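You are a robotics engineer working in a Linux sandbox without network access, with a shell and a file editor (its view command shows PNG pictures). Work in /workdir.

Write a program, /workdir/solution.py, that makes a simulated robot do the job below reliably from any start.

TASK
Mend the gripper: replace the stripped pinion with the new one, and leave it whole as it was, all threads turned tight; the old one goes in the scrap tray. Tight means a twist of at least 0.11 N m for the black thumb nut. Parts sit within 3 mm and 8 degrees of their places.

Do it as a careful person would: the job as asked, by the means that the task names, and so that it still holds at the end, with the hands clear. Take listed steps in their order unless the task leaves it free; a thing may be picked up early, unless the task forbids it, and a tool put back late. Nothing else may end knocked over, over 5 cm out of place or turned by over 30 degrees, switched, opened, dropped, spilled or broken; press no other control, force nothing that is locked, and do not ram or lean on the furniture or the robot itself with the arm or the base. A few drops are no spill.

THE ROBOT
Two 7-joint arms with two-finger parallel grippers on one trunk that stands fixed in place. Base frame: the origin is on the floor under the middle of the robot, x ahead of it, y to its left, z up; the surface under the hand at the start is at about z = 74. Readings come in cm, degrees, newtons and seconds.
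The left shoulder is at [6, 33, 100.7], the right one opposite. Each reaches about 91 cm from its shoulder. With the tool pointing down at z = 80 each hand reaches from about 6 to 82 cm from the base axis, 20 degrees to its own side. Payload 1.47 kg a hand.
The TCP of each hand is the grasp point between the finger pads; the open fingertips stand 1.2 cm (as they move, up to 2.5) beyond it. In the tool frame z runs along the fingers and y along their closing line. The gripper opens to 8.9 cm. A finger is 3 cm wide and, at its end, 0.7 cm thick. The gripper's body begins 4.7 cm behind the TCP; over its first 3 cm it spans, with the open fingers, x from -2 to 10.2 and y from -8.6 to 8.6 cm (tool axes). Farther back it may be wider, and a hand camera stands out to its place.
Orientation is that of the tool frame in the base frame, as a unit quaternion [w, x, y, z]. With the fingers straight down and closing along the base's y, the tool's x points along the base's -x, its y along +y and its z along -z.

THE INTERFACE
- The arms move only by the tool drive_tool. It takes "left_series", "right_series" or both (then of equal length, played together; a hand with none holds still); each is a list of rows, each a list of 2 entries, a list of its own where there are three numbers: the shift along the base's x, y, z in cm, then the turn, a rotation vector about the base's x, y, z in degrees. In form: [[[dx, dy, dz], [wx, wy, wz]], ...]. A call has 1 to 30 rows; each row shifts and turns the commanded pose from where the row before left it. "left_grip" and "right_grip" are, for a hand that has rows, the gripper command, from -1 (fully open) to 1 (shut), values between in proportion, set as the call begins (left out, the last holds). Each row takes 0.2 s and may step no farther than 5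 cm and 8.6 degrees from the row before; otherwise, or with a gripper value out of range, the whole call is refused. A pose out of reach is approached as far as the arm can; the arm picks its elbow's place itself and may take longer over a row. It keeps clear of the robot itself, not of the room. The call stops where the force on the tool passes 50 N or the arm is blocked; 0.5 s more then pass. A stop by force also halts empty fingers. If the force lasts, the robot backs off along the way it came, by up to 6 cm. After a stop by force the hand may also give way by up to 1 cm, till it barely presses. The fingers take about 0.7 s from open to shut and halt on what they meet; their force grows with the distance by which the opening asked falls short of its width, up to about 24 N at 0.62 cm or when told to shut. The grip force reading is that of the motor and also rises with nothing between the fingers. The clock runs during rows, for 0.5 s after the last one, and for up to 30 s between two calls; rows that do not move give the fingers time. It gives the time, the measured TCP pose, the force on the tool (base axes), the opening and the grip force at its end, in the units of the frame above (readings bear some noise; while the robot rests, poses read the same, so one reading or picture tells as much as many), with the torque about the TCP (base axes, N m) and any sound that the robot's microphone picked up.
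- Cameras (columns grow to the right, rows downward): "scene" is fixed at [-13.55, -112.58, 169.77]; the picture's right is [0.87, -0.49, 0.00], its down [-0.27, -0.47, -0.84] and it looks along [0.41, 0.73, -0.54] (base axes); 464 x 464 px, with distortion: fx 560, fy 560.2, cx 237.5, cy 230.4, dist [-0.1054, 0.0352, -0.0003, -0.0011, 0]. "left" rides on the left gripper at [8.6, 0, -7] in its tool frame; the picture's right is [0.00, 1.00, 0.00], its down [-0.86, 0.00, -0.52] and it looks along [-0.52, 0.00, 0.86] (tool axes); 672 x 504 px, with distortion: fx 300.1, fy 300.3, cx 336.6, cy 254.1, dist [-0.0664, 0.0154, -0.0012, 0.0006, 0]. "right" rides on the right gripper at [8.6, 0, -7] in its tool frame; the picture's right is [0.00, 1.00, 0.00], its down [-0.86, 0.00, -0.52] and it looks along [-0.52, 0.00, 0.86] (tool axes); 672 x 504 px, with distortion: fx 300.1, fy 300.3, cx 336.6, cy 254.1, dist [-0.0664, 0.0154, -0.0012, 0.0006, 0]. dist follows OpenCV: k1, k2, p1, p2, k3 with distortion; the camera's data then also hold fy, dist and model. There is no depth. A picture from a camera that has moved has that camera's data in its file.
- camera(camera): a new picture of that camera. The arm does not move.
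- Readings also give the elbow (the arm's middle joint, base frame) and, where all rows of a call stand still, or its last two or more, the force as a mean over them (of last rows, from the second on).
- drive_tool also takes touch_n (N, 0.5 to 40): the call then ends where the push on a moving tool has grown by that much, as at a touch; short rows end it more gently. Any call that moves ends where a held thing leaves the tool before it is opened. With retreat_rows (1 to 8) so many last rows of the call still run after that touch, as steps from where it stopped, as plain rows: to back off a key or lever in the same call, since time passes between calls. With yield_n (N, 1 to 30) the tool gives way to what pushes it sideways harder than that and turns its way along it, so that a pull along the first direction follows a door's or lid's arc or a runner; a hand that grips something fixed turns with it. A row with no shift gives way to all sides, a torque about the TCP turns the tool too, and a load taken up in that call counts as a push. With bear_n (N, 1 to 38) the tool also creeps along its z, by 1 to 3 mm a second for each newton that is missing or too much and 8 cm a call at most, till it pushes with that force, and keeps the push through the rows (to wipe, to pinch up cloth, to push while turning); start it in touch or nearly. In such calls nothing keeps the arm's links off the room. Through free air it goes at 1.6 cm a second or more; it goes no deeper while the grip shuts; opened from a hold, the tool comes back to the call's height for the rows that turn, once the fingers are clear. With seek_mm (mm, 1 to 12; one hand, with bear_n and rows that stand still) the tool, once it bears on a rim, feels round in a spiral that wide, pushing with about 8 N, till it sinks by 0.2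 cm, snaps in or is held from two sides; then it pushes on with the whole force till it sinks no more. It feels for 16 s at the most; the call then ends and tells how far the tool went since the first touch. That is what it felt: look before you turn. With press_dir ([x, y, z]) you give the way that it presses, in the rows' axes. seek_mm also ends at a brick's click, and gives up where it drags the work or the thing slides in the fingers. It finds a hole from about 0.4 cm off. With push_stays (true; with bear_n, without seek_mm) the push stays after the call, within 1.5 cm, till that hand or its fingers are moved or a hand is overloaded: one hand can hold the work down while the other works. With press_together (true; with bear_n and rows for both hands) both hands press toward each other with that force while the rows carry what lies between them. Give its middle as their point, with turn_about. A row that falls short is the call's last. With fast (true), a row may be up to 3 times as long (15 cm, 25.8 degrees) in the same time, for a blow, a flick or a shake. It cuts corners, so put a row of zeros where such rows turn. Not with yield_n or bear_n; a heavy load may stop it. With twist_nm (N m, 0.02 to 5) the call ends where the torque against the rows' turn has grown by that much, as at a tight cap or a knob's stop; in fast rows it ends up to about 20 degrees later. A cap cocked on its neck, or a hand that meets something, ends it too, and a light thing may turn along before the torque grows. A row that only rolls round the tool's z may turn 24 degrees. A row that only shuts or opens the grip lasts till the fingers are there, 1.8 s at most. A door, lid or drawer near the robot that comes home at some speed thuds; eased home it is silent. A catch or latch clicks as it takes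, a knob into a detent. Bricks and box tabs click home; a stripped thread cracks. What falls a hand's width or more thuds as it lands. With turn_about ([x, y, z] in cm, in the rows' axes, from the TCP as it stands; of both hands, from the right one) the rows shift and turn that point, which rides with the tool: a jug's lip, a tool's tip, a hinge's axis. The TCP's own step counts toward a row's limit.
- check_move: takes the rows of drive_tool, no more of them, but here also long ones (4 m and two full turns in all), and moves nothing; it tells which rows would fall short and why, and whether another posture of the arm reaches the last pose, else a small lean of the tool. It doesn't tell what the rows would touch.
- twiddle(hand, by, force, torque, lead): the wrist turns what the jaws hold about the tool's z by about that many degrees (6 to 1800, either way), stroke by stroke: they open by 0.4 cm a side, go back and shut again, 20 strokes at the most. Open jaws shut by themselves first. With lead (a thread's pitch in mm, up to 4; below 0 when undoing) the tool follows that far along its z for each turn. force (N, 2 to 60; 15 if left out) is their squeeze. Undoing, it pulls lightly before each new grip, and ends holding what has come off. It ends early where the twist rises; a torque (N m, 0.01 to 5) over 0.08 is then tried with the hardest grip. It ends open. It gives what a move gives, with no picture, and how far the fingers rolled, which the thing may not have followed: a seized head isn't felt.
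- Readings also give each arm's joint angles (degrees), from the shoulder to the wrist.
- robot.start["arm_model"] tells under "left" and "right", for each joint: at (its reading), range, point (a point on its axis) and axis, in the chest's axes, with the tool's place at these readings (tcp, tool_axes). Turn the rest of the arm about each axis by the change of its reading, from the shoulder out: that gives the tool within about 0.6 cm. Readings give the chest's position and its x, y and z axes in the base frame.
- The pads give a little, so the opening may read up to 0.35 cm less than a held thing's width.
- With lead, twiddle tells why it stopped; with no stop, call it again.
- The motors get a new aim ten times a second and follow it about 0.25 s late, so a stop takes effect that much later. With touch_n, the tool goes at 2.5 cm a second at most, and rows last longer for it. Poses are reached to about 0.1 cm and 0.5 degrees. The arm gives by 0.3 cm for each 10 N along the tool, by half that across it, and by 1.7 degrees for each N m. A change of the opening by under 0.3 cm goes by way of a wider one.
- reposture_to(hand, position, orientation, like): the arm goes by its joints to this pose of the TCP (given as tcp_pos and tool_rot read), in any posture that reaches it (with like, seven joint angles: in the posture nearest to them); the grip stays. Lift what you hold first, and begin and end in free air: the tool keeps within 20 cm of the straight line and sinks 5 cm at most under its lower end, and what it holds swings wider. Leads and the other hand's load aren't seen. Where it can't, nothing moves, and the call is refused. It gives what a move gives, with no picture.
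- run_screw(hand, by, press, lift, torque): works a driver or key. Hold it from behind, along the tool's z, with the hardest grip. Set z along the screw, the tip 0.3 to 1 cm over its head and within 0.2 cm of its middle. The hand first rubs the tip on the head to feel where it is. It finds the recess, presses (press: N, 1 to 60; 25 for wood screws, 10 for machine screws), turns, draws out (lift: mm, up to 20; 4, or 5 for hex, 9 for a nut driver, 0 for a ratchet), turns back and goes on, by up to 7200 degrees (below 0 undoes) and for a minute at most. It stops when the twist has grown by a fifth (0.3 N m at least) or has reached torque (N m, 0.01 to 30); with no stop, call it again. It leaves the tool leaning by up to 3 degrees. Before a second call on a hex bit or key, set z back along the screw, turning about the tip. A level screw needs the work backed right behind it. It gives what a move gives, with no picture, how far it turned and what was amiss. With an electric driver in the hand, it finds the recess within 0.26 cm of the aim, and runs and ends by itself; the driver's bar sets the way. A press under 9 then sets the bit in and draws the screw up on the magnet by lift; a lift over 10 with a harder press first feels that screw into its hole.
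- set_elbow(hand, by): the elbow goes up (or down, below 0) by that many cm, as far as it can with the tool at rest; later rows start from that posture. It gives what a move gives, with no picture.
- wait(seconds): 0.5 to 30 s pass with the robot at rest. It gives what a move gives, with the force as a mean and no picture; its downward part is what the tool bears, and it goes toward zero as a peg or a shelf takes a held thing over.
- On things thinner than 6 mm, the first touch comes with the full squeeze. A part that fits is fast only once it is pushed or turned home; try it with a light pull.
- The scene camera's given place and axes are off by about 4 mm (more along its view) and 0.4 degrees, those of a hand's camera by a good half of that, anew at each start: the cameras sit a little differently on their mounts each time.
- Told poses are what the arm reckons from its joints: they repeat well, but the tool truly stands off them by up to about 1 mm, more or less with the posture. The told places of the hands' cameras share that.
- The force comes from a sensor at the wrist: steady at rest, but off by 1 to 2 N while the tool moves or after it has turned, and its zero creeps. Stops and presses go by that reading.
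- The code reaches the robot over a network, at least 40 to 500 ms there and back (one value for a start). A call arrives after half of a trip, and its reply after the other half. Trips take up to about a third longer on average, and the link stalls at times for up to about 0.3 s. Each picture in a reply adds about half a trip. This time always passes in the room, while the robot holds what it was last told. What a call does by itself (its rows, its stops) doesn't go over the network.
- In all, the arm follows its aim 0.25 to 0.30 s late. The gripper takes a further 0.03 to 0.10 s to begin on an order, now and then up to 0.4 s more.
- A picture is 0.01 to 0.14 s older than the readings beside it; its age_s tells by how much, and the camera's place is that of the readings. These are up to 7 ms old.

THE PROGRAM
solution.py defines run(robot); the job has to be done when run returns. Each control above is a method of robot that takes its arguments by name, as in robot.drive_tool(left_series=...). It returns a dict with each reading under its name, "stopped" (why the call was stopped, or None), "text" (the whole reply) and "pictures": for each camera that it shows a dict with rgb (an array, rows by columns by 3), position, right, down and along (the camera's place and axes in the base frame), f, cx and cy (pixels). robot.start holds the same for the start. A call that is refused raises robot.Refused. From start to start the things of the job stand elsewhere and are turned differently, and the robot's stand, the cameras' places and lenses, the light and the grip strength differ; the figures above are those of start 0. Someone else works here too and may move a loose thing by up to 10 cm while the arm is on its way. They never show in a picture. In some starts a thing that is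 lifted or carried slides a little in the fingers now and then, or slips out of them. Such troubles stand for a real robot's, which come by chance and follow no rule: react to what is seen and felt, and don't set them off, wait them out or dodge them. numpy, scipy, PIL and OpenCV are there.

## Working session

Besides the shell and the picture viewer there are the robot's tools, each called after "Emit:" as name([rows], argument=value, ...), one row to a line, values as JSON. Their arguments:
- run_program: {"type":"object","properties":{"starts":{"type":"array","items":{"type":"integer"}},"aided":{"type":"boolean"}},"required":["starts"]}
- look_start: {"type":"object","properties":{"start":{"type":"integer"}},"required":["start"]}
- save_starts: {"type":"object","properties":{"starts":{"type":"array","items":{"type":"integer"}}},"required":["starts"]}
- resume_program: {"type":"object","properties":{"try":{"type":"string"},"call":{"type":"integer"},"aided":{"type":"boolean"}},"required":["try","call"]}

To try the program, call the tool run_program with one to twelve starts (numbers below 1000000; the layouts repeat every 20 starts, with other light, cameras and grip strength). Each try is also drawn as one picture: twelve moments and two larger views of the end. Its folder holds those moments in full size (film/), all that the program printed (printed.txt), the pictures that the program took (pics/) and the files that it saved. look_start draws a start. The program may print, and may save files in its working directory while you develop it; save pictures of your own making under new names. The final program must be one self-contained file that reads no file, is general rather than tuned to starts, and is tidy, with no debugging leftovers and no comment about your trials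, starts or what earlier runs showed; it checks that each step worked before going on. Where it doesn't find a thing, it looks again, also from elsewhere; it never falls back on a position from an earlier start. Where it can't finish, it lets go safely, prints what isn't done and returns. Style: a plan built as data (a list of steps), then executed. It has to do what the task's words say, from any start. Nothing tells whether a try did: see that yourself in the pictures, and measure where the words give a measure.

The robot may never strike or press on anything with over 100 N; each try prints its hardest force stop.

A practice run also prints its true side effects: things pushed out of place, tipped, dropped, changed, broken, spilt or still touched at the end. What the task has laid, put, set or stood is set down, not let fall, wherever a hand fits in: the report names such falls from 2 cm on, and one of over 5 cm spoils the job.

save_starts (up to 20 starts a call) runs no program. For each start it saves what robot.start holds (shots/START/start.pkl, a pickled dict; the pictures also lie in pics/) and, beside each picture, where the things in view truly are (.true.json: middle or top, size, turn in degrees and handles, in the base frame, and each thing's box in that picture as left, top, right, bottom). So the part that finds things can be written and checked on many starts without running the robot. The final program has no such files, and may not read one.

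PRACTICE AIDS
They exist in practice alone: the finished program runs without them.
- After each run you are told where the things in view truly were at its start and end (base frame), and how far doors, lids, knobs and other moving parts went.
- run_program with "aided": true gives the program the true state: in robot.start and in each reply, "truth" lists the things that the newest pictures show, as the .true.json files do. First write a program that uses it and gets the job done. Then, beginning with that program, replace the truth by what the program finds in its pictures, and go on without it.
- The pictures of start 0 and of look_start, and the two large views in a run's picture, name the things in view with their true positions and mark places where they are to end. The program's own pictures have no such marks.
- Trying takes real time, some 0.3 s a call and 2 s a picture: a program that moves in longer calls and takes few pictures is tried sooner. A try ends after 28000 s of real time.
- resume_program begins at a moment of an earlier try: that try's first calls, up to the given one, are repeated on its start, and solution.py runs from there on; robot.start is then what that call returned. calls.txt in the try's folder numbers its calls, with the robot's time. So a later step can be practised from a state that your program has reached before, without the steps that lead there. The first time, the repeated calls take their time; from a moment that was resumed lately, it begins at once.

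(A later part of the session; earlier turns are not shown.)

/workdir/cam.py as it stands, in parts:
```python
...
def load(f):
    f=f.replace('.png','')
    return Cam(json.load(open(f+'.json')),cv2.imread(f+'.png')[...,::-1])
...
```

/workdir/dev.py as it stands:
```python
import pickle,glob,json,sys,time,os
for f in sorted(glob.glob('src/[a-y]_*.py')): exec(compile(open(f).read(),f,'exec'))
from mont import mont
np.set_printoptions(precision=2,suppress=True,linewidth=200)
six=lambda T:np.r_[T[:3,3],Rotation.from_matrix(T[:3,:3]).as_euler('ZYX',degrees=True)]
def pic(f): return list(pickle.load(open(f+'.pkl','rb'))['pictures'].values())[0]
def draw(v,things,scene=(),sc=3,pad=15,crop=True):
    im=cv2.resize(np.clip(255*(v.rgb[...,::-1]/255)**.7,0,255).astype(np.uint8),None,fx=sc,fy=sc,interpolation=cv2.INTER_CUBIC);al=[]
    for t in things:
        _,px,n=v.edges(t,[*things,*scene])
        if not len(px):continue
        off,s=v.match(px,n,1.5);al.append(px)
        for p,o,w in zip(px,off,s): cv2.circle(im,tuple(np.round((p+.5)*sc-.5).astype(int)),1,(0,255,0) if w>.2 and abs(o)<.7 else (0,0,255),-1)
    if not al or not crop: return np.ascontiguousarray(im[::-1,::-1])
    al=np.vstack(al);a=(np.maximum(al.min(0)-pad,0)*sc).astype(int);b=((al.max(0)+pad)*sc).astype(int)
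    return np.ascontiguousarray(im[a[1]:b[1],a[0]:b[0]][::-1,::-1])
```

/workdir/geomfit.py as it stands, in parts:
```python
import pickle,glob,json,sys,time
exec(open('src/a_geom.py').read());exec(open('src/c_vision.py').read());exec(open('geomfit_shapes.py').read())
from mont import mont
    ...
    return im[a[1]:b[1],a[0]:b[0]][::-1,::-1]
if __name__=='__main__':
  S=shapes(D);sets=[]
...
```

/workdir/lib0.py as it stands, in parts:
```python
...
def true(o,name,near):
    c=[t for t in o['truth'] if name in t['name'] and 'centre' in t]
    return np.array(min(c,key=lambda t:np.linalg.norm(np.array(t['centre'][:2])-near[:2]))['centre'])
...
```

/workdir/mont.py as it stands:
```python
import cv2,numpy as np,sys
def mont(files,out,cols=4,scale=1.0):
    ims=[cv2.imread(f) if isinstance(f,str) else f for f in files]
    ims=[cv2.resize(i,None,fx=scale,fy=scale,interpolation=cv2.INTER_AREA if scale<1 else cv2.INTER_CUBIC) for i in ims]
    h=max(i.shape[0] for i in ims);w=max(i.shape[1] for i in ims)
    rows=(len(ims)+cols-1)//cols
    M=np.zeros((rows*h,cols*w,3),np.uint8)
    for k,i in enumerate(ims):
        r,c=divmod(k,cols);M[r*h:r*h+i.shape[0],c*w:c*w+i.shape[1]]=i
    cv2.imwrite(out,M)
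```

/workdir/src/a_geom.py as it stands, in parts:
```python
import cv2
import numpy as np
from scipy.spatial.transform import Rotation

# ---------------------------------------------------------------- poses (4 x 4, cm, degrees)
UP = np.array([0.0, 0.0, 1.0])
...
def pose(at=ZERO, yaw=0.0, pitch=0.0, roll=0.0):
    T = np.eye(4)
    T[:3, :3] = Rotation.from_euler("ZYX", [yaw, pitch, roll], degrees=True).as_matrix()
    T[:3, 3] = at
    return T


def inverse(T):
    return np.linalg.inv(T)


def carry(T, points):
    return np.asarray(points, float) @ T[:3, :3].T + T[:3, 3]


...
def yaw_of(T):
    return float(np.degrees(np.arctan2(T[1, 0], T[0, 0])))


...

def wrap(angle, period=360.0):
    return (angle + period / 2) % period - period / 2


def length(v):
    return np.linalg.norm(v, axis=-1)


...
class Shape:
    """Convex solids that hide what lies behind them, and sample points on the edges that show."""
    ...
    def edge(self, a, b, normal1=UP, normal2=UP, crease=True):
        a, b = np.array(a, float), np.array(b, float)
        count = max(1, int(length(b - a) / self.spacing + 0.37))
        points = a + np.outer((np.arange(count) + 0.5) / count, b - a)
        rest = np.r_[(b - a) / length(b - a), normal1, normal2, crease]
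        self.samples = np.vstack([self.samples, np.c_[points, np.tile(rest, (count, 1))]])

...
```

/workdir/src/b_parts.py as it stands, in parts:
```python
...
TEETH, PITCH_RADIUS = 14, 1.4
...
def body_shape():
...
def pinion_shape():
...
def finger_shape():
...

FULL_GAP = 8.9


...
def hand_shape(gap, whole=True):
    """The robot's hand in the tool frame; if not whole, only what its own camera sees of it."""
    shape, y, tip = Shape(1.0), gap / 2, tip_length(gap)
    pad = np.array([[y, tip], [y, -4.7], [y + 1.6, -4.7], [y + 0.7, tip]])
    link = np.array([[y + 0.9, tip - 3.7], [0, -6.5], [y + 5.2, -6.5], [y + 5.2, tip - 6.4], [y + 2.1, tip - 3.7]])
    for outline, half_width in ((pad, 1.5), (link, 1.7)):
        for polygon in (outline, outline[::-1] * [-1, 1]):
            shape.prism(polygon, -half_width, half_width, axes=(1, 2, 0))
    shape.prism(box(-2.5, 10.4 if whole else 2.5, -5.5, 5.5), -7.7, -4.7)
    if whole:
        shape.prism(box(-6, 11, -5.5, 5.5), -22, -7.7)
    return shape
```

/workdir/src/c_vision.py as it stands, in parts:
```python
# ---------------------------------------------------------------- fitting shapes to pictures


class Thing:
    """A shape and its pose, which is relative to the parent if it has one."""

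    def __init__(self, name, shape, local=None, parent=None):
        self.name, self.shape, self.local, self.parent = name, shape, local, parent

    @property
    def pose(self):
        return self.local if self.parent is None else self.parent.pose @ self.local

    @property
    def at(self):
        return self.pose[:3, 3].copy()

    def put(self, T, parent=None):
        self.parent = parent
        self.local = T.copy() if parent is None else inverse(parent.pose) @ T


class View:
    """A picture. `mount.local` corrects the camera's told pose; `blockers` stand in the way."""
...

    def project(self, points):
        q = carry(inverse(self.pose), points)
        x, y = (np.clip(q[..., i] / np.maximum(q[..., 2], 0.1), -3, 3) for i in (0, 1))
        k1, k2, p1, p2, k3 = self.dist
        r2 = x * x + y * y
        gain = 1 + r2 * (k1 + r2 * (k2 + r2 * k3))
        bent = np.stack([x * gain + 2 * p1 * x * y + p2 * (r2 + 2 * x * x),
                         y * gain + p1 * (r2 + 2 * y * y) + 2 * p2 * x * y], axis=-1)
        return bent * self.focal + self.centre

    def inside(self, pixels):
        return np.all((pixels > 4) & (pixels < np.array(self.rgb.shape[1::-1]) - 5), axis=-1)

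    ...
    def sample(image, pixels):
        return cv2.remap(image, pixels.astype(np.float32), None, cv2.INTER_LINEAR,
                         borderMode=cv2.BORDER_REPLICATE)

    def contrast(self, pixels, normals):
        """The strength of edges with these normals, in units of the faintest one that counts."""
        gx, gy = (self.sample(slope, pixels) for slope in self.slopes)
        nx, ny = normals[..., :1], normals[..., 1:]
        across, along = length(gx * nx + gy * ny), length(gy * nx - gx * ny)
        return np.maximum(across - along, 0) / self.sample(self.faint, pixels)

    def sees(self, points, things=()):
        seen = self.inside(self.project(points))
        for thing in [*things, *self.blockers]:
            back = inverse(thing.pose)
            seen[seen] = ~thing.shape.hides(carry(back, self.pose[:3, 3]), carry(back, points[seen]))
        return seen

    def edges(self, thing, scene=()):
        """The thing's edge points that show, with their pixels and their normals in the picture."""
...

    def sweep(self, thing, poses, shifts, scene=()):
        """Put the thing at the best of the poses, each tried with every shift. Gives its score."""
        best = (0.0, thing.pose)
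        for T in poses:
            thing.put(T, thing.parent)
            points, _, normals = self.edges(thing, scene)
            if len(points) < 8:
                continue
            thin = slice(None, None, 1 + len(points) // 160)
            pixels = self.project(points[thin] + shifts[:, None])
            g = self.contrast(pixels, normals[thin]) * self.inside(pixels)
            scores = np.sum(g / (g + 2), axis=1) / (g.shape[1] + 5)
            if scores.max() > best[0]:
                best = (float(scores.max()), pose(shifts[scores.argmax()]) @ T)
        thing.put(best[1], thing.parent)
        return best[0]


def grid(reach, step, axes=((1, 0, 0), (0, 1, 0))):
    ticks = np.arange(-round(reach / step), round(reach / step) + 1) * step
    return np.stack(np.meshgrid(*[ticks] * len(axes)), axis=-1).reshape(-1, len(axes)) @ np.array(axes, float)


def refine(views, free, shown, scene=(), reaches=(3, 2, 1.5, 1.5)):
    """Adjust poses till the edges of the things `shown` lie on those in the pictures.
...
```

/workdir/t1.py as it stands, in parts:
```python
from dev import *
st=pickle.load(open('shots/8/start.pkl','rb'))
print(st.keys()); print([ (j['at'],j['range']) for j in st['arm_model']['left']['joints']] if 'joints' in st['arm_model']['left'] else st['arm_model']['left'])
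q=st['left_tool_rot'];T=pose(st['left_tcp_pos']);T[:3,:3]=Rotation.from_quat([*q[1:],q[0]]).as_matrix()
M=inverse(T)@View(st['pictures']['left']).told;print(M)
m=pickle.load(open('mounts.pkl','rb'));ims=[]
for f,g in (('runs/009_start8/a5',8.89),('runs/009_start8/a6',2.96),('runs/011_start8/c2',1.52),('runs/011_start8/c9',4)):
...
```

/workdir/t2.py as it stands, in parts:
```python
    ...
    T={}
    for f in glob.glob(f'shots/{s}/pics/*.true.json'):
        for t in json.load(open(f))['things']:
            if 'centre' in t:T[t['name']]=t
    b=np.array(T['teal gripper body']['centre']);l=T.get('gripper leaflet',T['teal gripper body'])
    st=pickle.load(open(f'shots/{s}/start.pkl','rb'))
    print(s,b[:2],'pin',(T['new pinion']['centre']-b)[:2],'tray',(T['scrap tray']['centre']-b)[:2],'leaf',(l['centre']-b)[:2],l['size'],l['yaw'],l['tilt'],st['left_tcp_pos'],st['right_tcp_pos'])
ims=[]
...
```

View /workdir/v/a.png

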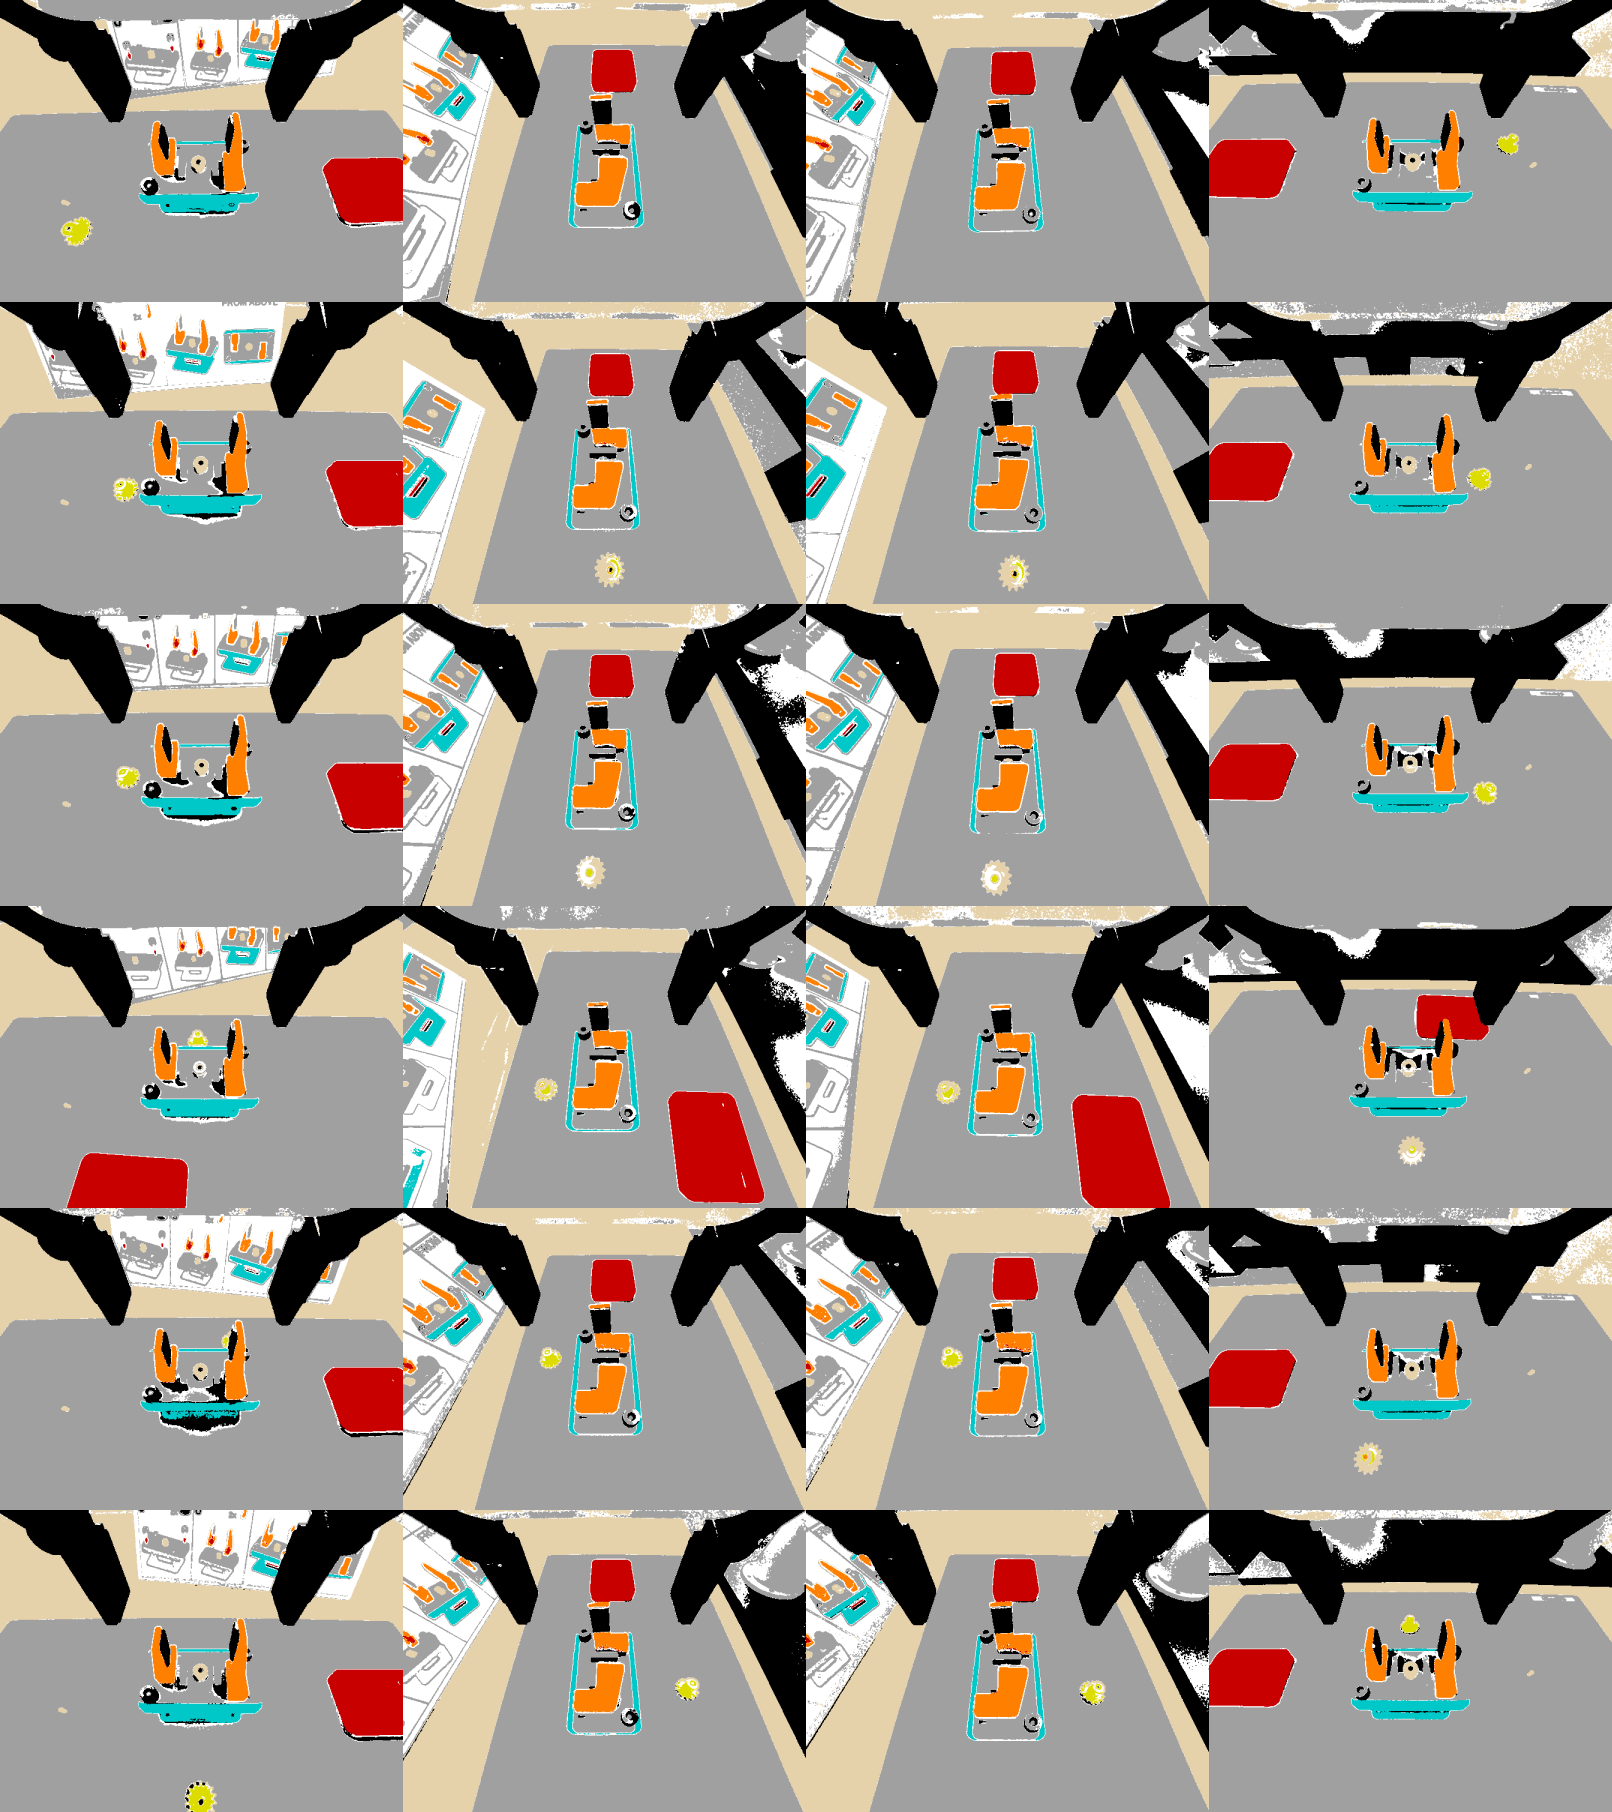

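```bash
cd /workdir && ls runs/011_start8/pics | head -5; df -h . | tail -1; python3 - <<'E'
import re
s=open('src/a_geom.py').read()
s=s.replace('''import cv2
import numpy as np
from scipy.spatial.transform import Rotation
''','''"""Mend the rack-and-pinion gripper on the mat: strip it down, change its pinion, build it up again.

Every part is measured by fitting the edges of its shape to the hand cameras' pictures just before
it is handled. The last millimetre of each fit is found by feel. PLAN, at the end, lists the steps.
"""
import copy

import cv2
import numpy as np
from scipy.spatial import cKDTree
from scipy.spatial.transform import Rotation
''')
s=s.replace('''def wrap(angle''','''def level(T):
    return pose(T[:3, 3], yaw_of(T))


def raised(T, height):
    return pose(UP * height) @ T


def wrap(angle''')
s=s.rstrip()+'''

    def distance(self, points):
        """About how near the nearest of the points comes to the solids (own frame)."""
        return min((points @ normals.T - offsets).max(axis=1).min() for normals, offsets in self.solids)


'''
open('src/a_geom.py','w').write(s)

s=open('src/b_parts.py').read()
s=s.replace("(link, 1.7)","(link, 1.3)")
s=s.replace('''FULL_GAP = 8.9
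''','''def leaflet_shape():
    """The room kept free for the leaflet, which leans back behind the mat."""
    shape = Shape(2.0)
    for z in range(0, 28, 2):
        shape.edge([0.35 * z, -35, z], [0.35 * z, 35, z])
    return shape


FULL_GAP = 8.9
''')
open('src/b_parts.py','w').write(s)

s=open('src/c_vision.py').read()
s=s.replace('''# ---------------------------------------------------------------- fitting shapes to pictures
''','''# ---------------------------------------------------------------- finding shapes in pictures

COLOURS = {  # lowest and highest hue, saturation and value, with the mat as the neutral grey of value 1
    "mat": ((-120, 0.0, 0.5), (240, 0.14, 1.4)),
    "teal": ((145, 0.22, 0.15), (200, 1, 9)),
    "orange": ((13, 0.45, 0.3), (33, 1, 9)),
    "red": ((-15, 0.35, 0.3), (12, 1, 9)),
    "brass": ((34, 0.48, 0.2), (75, 1, 9)),
    "beige": ((25, 0.12, 0.4), (65, 0.45, 9)),
    "black": ((-120, 0.0, 0.0), (240, 0.4, 0.52)),
}
CELL = 0.3
CELLS = np.stack(np.meshgrid(np.arange(15, 85, CELL), np.arange(-55, 60, CELL), 0.0), axis=-1)[:, :, 0]
''')
s=s.replace('''    def put(self, T, parent=None):''','''    @property
    def points(self):
        return carry(self.pose, np.vstack([self.shape.corners, self.shape.samples[:, :3]]))

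    def put(self, T, parent=None):''')
s=s.replace('''    def project(self, points):''','''    def blurred(self, sigma):
        """The same view with edges that are felt from farther off."""
        other = copy.copy(self)
        other.slopes = [cv2.GaussianBlur(slope, (0, 0), sigma) * np.hypot(1, 0.7 * sigma) for slope in self.slopes]
        return other

    def coloured(self, colour, mat_points):
        """1 where the picture has this colour; "outline" stands for any clear edge."""
        if colour == "outline":
            sharp = np.hypot(length(self.slopes[0]), length(self.slopes[1])) > 1.3 * self.faint
            return cv2.dilate(sharp.astype(np.float32), np.ones((5, 5)))
        pixels = self.project(mat_points[self.sees(mat_points)])
        neutral = self.sample(self.rgb, pixels[None]) if len(pixels) > 30 else self.rgb[::4, ::4]
        hsv = cv2.cvtColor(self.rgb / (np.median(neutral, axis=(0, 1)) + 1), cv2.COLOR_RGB2HSV)
        hsv[..., 0] = wrap(hsv[..., 0] - 60) + 60
        low, high = COLOURS[colour]
        mask = np.all((hsv >= low) & (hsv <= high), axis=2).astype(np.float32)
        return cv2.erode(mask, np.ones((7, 7))) if colour == "mat" else cv2.dilate(mask, np.ones((3, 3)))

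    def project(self, points):''')
s=s.replace('''        return cv2.remap(image, pixels''','''        return cv2.remap(np.asarray(image, np.float32), pixels''')
a=s.index('    def sweep(');b=s.index('def grid(')
s=s[:a]+'''    def sweep(self, thing, poses, shifts, scene=()):
        """Each of the poses with the shift that suits it best, the likeliest first."""
        trial, scored = copy.copy(thing), []
        scene = [other for other in scene if other is not thing]
        for T in poses:
            trial.put(T)
            points, _, normals = self.edges(trial, scene)
            if len(points) < 8:
                continue
            thin = slice(None, None, 1 + len(points) // 160)
            pixels = self.project(points[thin] + shifts[:, None])
            g = self.contrast(pixels, normals[thin]) * self.inside(pixels)
            scores = np.sum(g / (g + 2), axis=1) / (g.shape[1] + 5)
            scored.append((scores.max(), pose(shifts[scores.argmax()]) @ T))
        return [T for _, T in sorted(scored, key=lambda entry: -entry[0])]


'''+s[b:]
s=s.rstrip()+'''


def best_fit(views, thing, guesses, leeway, scene):
    """The pose, refined from one of the guesses, that the views bear out best, and how well."""
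    trial, best = copy.copy(thing), (thing.pose, 0.0)
    scene = [other for other in scene if other is not thing]
    for guess in guesses:
        trial.put(guess)
        refine(views, {trial: leeway}, [trial], scene, reaches=(4, 3, 2, 1.5, 1.5))
        support = np.mean([view.support(trial, scene) for view in views])
        if support > best[1]:
            best = (trial.pose, support)
    return best


def chart(views, colour, z, mat_points, scene=()):
    """For each cell of the bench at height z: how many views show this colour there, and how many see it."""
    points = (CELLS + UP * z).reshape(-1, 3)
    votes, seen = np.zeros((2, *CELLS.shape[:2]))
    for view in views:
        visible = view.sees(points, scene).reshape(seen.shape)
        votes += visible * view.sample(view.coloured(colour, mat_points), view.project(CELLS + UP * z))
        seen += visible
    return votes, seen


def patches(marked, bridge):
    """The patches of marked cells, joined over gaps up to `bridge`: middle, yaw, width, length, area."""
    size = 2 * int(bridge / CELL / 2) + 1
    joined = cv2.dilate(marked.astype(np.uint8), cv2.getStructuringElement(cv2.MORPH_ELLIPSE, (size, size)))
    count, labels = cv2.connectedComponents(joined)
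    found = []
    for label in range(1, count):
        cells = CELLS[(labels == label) & marked][:, :2]
        middle, (a, b), angle = cv2.minAreaRect(cells.astype(np.float32))
        yaw = wrap(angle + 90 * (a > b), 180)
        found.append((np.array([*middle, 0.0]), yaw, min(a, b) + CELL, max(a, b) + CELL, len(cells) * CELL ** 2))
    return found


def tooth_phase(view, pinion, scene):
    """The angle of a tooth from the pinion's y axis, and how clearly the ring of teeth shows."""
    a = np.radians(np.arange(0, 360, 1.5))
    spokes = np.c_[-np.sin(a), np.cos(a), 0 * a]
    rings = carry(pinion.pose, np.array([1.35, 1.45, 1.55, 2.1])[:, None, None] * spokes + 0.35 * UP)
    rgb = view.sample(view.rgb, view.project(rings))
    warmth = (rgb[..., 0] - rgb[..., 2]) / (rgb.sum(axis=2) + 30)
    glare = np.maximum(rgb.sum(axis=2) / np.median(rgb[-1].sum(axis=1)) - 1.1, 0)
    seen = view.sees(rings[2], [other for other in scene if other is not pinion])
    signal = (warmth + 0.2 * glare)[:3].mean(axis=0)
    period = round(len(a) / TEETH)
    signal -= np.convolve(np.tile(signal, 3), np.ones(period) / period, "same")[len(a):-len(a)]
    wave = np.sum(seen * signal * np.exp(1j * TEETH * a))
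    return np.degrees(np.angle(wave)) / TEETH, abs(wave) / (np.sum(seen * np.abs(signal)) + 1e-6)


'''
open('src/c_vision.py','w').write(s)
E
cat > t3.py <<'E'
from dev import *
st=pickle.load(open('shots/8/start.pkl','rb'))
def tool(o,h):
    q=o[h+'_tool_rot'];T=pose(o[h+'_tcp_pos']);T[:3,:3]=Rotation.from_quat([*q[1:],q[0]]).as_matrix();return T
M=inverse(tool(st,'left'))@View(st['pictures']['left']).told
def hv(p,g=8.9,m=None):
    v=View(p,Thing('m',None,m) if m is not None else None);v.blockers=[Thing('h',hand_shape(g,False),v.told@inverse(M))];return v
def truth(s):
    T={}
    for f in glob.glob(f'shots/{s}/pics/*.true.json'):
        for t in json.load(open(f))['things']:
            if 'centre' in t:T[t['name']]=t
    return T
if __name__=='__main__':
  ims=[]
  for s in range(20):
    st=pickle.load(open(f'shots/{s}/start.pkl','rb'));T=truth(s);b=np.array(T['teal gripper body']['centre'])
    V=[hv(st['pictures'][h]) for h in ('left','right')]+[View(st['pictures']['scene'])]
    t=time.time();mp=grid(12,1.5)+[45,3,74.8]
    vo,se=chart(V,'teal',79.2,mp)
    P=sorted(patches(vo>1.3,4),key=lambda p:-p[4])[:3]
    print(s,round(time.time()-t,2),[((p[0]-b)[:2].round(1).tolist(),np.round(p[1:],1).tolist()) for p in P])
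    ims.append(cv2.cvtColor((vo*80).astype(np.uint8),cv2.COLOR_GRAY2BGR))
  m=pickle.load(open('mounts.pkl','rb'))
  for s in (1,5,8,11,16,17):
    T=truth(s);b=np.array(T['teal gripper body']['centre']);mp=grid(13,1.5)+[b[0],b[1],74.8]
    for h in ('left','right'):
        V=[hv(pic(f'runs/008_start{s}/{h}{k}')) for k in range(4)]
        for n,c,z,br in (('teal gripper body','teal',5,3),('scrap tray','red',1.5,1),('new pinion','brass',.8,.7)):
            vo,se=chart(V,c,74.8+z,mp)
            P=sorted(patches((vo>.45*se)&(vo>1.3),br),key=lambda p:-p[4])[:2]
            print(s,h,c,[((p[0]-T[n]['centre'])[:2].round(1).tolist(),np.round(p[1:],1).tolist()) for p in P])
        V=[hv(pic(f'runs/008_start{s}/{h}{k}'),m=m[f'{s}{h}']) for k in range(5)]
        B=Thing('b',body_shape(),pose([b[0],b[1],74.8]));sc=[B]+[Thing('f',finger_shape(),pose(yaw=k)@pose([0,3.4,5.45]),B) for k in (0,180)]
        pn=Thing('p',pinion_shape(),pose([*T['new pinion']['centre'][:2],74.8],T['new pinion']['yaw']+90));o=[]
        for v in V:
            G=v.blurred(1).sweep(pn,[pn.pose],grid(.6,.08),sc)
            Tp,su=best_fit([v],pn,G,[.2,.2,.03,0,0,0],sc)
            if su>.3: o.append(np.round([su,*tooth_phase(v,Thing('p',pn.shape,Tp),sc)],2).tolist())
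        print('   phase',o)
    vo,se=chart(V,'mat',74.8,mp,sc);ims.append(cv2.cvtColor((vo/np.maximum(se,1)*255).astype(np.uint8),cv2.COLOR_GRAY2BGR))
  mont(ims,'v/a.png',7,1)
E
python3 t3.py
```

```text
363_right.json
363_right.png
382_left.json
382_left.png
386_left.json
/dev/vda        252G  1.8G   80G   3% /
0 0.25 [([-3.4, 0.2], [6.6, 5.0, 13.5, 35.7]), ([22.9, -9.8], [-18.4, 4.8, 8.0, 26.9]), ([29.1, -21.6], [-5.2, 0.7, 4.5, 1.9])]
1 0.19 [([-4.1, -0.1], [-1.5, 3.5, 12.9, 33.3]), ([21.6, -11.5], [0.0, 3.3, 6.9, 15.5]), ([22.5, -20.7], [9.5, 0.7, 3.1, 1.1])]
2 0.17 [([-3.6, -0.6], [1.4, 2.9, 12.6, 27.5]), ([24.7, -12.1], [0.0, 4.8, 12.3, 26.6]), ([34.6, -20.5], [15.3, 1.1, 4.8, 3.1])]
3 0.16 [([-0.9, -0.1], [3.6, 8.7, 13.2, 28.4]), ([16.6, -7.7], [-13.5, 4.3, 18.6, 25.6]), ([23.4, -12.4], [0.0, 1.5, 8.7, 6.9])]
4 0.19 [([24.9, -7.2], [-18.4, 4.6, 8.9, 26.9]), ([-3.4, 0.1], [0.0, 2.7, 12.6, 26.7]), ([3.6, -0.2], [0.0, 1.2, 10.8, 5.0])]
5 0.16 [([-4.0, -0.3], [0.0, 3.9, 13.5, 33.6]), ([21.5, 2.4], [-7.1, 3.6, 6.6, 14.1]), ([3.8, 3.8], [0.0, 0.9, 3.6, 0.7])]
6 0.17 [([-0.9, 0.6], [0.0, 9.3, 14.1, 40.0]), ([24.8, -9.3], [-18.4, 5.2, 7.3, 27.0]), ([31.8, -22.5], [0.0, 1.5, 4.5, 3.5])]
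7 0.16 [([-1.1, -0.1], [2.7, 9.7, 13.6, 43.8]), ([22.8, -12.8], [-8.5, 5.4, 15.1, 32.1])]
8 0.16 [([-3.9, 0.0], [0.0, 2.7, 12.9, 28.1]), ([21.4, -6.5], [-14.0, 4.4, 8.6, 24.1]), ([3.4, -2.8], [0.0, 0.6, 4.8, 2.2])]
9 0.16 [([23.2, -15.2], [-30.1, 6.1, 17.0, 39.6]), ([-0.6, 0.1], [0.0, 8.4, 13.5, 38.9]), ([29.4, -19.7], [0.0, 0.6, 0.9, 0.4])]
10 0.17 [([-4.2, -0.2], [-2.8, 3.5, 12.9, 33.1]), ([17.4, -9.3], [-8.1, 3.9, 7.6, 15.8]), ([24.7, -23.2], [0.0, 0.9, 2.4, 2.0])]
11 0.19 [([-3.7, -0.1], [0.0, 2.7, 12.9, 25.7]), ([24.6, -8.1], [3.4, 4.5, 7.3, 22.2]), ([3.3, -1.9], [0.0, 0.6, 6.9, 1.5])]
12 0.18 [([-3.7, 0.6], [-8.1, 4.8, 13.4, 36.1]), ([24.4, -9.2], [0.0, 4.8, 7.2, 18.5]), ([35.3, -22.5], [18.4, 0.8, 1.3, 0.7])]
13 0.16 [([-4.0, -0.2], [0.0, 3.6, 12.6, 30.7]), ([25.4, -13.7], [-12.1, 3.4, 8.0, 16.5]), ([24.2, -23.9], [-90.0, 0.6, 0.6, 0.4])]
14 0.15 [([0.0, 0.6], [0.0, 7.8, 14.4, 36.6]), ([26.9, -16.5], [0.0, 4.5, 15.0, 29.0]), ([35.2, -25.7], [14.0, 1.0, 4.7, 2.6])]
15 0.16 [([21.4, -16.4], [0.0, 4.2, 18.9, 31.9]), ([-0.4, -0.2], [0.0, 8.1, 12.9, 26.7]), ([28.7, -22.4], [6.3, 1.2, 3.9, 1.5])]
16 0.16 [([-4.1, -0.0], [-2.0, 4.4, 12.9, 37.5]), ([20.9, -8.1], [-26.6, 4.7, 7.7, 22.4]), ([3.7, -5.3], [0.0, 0.6, 0.6, 0.3])]
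17 0.16 [([21.0, -17.4], [-18.4, 4.9, 18.5, 30.4]), ([-3.4, -0.4], [-1.7, 2.3, 13.2, 22.7]), ([27.5, -26.3], [-10.3, 1.2, 4.9, 4.2])]
18 0.16 [([-1.5, -0.0], [15.9, 10.1, 13.5, 47.2]), ([22.3, -11.1], [-25.3, 1.9, 7.7, 10.3]), ([26.6, -19.8], [-11.3, 1.4, 5.5, 4.2])]
19 0.18 [([-3.7, -0.1], [0.0, 2.7, 13.2, 22.5]), ([26.4, -6.5], [-5.7, 3.2, 7.0, 13.6]), ([34.7, -19.8], [9.5, 1.3, 3.4, 3.1])]
1 left teal [([21.1, -10.1], [-11.3, 5.2, 6.6, 17.6]), ([-3.3, 0.0], [0.0, 0.9, 12.0, 10.0])]
1 left red [([0.3, -0.1], [0.0, 8.7, 12.9, 100.4]), ([27.6, 8.8], [0.0, 0.3, 0.6, 0.2])]
1 left brass [([-0.0, 0.1], [0.0, 3.0, 3.9, 8.6])]
   phase [[0.86, -12.18, 0.45], [0.81, -12.16, 0.29], [0.81, 12.5, 0.42], [0.83, -12.65, 0.67]]
1 right teal [([20.6, -10.4], [-12.5, 5.2, 6.0, 17.4]), ([3.2, 0.0], [0.0, 1.2, 12.0, 10.4])]
1 right red [([-0.3, 0.2], [0.0, 8.7, 12.9, 99.4])]
1 right brass [([0.2, 0.1], [0.0, 3.0, 3.9, 8.0])]
   phase [[0.85, -12.3, 0.4], [0.77, 12.23, 0.4], [0.84, -12.65, 0.22], [0.78, 12.02, 0.23]]
5 left teal [([21.0, 1.1], [7.6, 6.6, 9.5, 30.0]), ([3.3, 0.1], [0.0, 1.2, 12.6, 10.7])]
5 left red [([0.1, -0.4], [0.0, 9.0, 13.2, 101.1]), ([26.8, 23.9], [0.0, 0.6, 1.8, 1.0])]
5 left brass [([-0.0, 0.1], [-90.0, 2.7, 2.7, 5.6])]
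   phase [[0.89, 11.95, 0.54], [0.83, 0.43, 0.44], [0.93, 11.51, 0.46], [0.81, 11.54, 0.67], [0.85, 11.64, 0.59]]
5 right teal [([20.4, 0.1], [6.1, 6.1, 11.1, 27.3]), ([3.2, -0.2], [0.0, 0.9, 12.0, 9.4])]
5 right red [([0.0, 0.2], [0.0, 8.4, 12.6, 96.8]), ([25.4, 23.4], [0.0, 0.3, 0.3, 0.1])]
5 right brass [([-0.2, -0.2], [0.0, 2.4, 2.7, 4.7])]
   phase [[0.9, 11.97, 0.67], [0.8, 12.25, 0.71], [0.85, 12.39, 0.55], [0.57, -5.35, 0.55]]
8 left teal [([20.2, -7.2], [-19.3, 5.2, 10.6, 21.2]), ([-3.3, 0.0], [0.0, 0.9, 12.3, 8.4])]
8 left red [([0.0, -0.3], [0.0, 8.7, 12.9, 98.0]), ([0.3, 16.8], [0.0, 0.3, 0.3, 0.1])]
8 left brass [([0.1, 0.2], [0.0, 2.4, 3.0, 5.0])]
   phase [[0.95, 12.23, 0.56], [0.71, -2.36, 0.59], [0.81, 12.2, 0.49], [0.62, 12.3, 0.68], [0.86, 12.51, 0.65]]
8 right teal [([20.4, -7.2], [0.0, 6.3, 8.7, 22.2]), ([-3.3, 0.0], [0.0, 0.9, 11.7, 10.0])]
8 right red [([0.2, 0.4], [0.0, 8.4, 13.2, 99.8]), ([26.4, 14.4], [0.0, 0.3, 0.3, 0.1])]
8 right brass [([-0.2, -0.1], [45.0, 2.8, 2.8, 5.8])]
   phase [[0.96, 12.51, 0.65], [0.58, -12.73, 0.61], [0.83, 12.39, 0.57], [0.82, -2.63, 0.5]]
11 left teal [([24.2, -7.2], [0.0, 5.1, 6.6, 17.7]), ([-3.1, 0.0], [0.0, 0.9, 12.0, 9.3])]
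11 left red [([0.2, 0.2], [0.0, 9.3, 11.4, 95.7])]
11 left brass [([0.0, 0.1], [0.0, 2.4, 2.7, 4.2])]
   phase [[0.9, 12.74, 0.29], [0.89, -11.98, 0.7], [0.78, -12.38, 0.73], [0.93, -12.72, 0.64], [0.92, -11.76, 0.45]]
11 right teal [([24.8, -8.6], [23.5, 5.3, 10.2, 18.7]), ([3.2, 0.0], [0.0, 0.9, 12.0, 10.4])]
11 right red [([0.0, -0.2], [0.0, 9.0, 11.4, 95.0])]
11 right brass [([-0.2, -0.0], [11.3, 2.3, 2.9, 4.0])]
   phase [[0.92, -12.38, 0.34], [0.92, 12.66, 0.62], [0.84, 12.54, 0.65], [0.9, -12.72, 0.65], [0.83, -12.58, 0.38]]
16 left teal [([20.1, -7.3], [-31.0, 5.3, 7.9, 22.7]), ([-3.4, 0.0], [0.0, 0.9, 12.0, 9.9])]
16 left red [([-0.1, -0.2], [0.0, 8.7, 13.2, 100.3]), ([26.2, 11.9], [0.0, 0.6, 0.9, 0.5])]
16 left brass [([-0.3, 0.2], [-14.0, 2.3, 2.8, 4.0])]
   phase [[0.64, -6.02, 0.42], [0.86, -12.24, 0.68], [0.74, -12.51, 0.7], [0.92, -12.7, 0.52], [0.89, -9.45, 0.44]]
16 right teal [([19.5, -7.4], [-30.3, 5.3, 7.6, 22.2]), ([-3.1, -0.1], [0.0, 0.9, 11.7, 9.6])]
16 right red [([-0.1, 0.4], [0.0, 8.7, 12.6, 96.8]), ([25.5, 11.8], [-26.6, 0.6, 1.6, 0.5])]
16 right brass [([-0.2, 0.2], [-90.0, 2.7, 2.7, 4.5])]
   phase [[0.72, 8.53, 0.18], [0.94, -12.82, 0.47], [0.76, -12.76, 0.69], [0.88, -12.45, 0.69], [0.94, -12.25, 0.5]]
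17 left teal [([22.8, -10.9], [63.4, 5.8, 6.5, 21.5]), ([3.5, -0.2], [0.0, 0.9, 12.6, 9.7])]
17 left red [([0.1, -0.8], [0.0, 9.0, 13.2, 98.8]), ([28.9, 7.0], [-45.0, 0.9, 1.1, 0.8])]
17 left brass [([-0.2, -0.0], [-90.0, 3.0, 3.3, 7.8])]
   phase [[0.7, -11.72, 0.68], [0.75, -12.15, 0.43], [0.76, -12.12, 0.33], [0.89, -12.35, 0.47], [0.92, -11.62, 0.35]]
17 right teal [([21.6, -10.7], [67.4, 5.3, 6.3, 20.0]), ([3.0, -0.2], [0.0, 1.2, 12.0, 9.9])]
17 right red [([-0.3, 0.0], [0.0, 8.4, 12.9, 97.0])]
17 right brass [([-0.0, -0.1], [0.0, 3.0, 3.0, 6.7])]
   phase [[0.73, -12.73, 0.65], [0.87, 12.76, 0.58], [0.76, -11.99, 0.42], [0.78, -12.62, 0.42], [0.71, 12.69, 0.41]]
```

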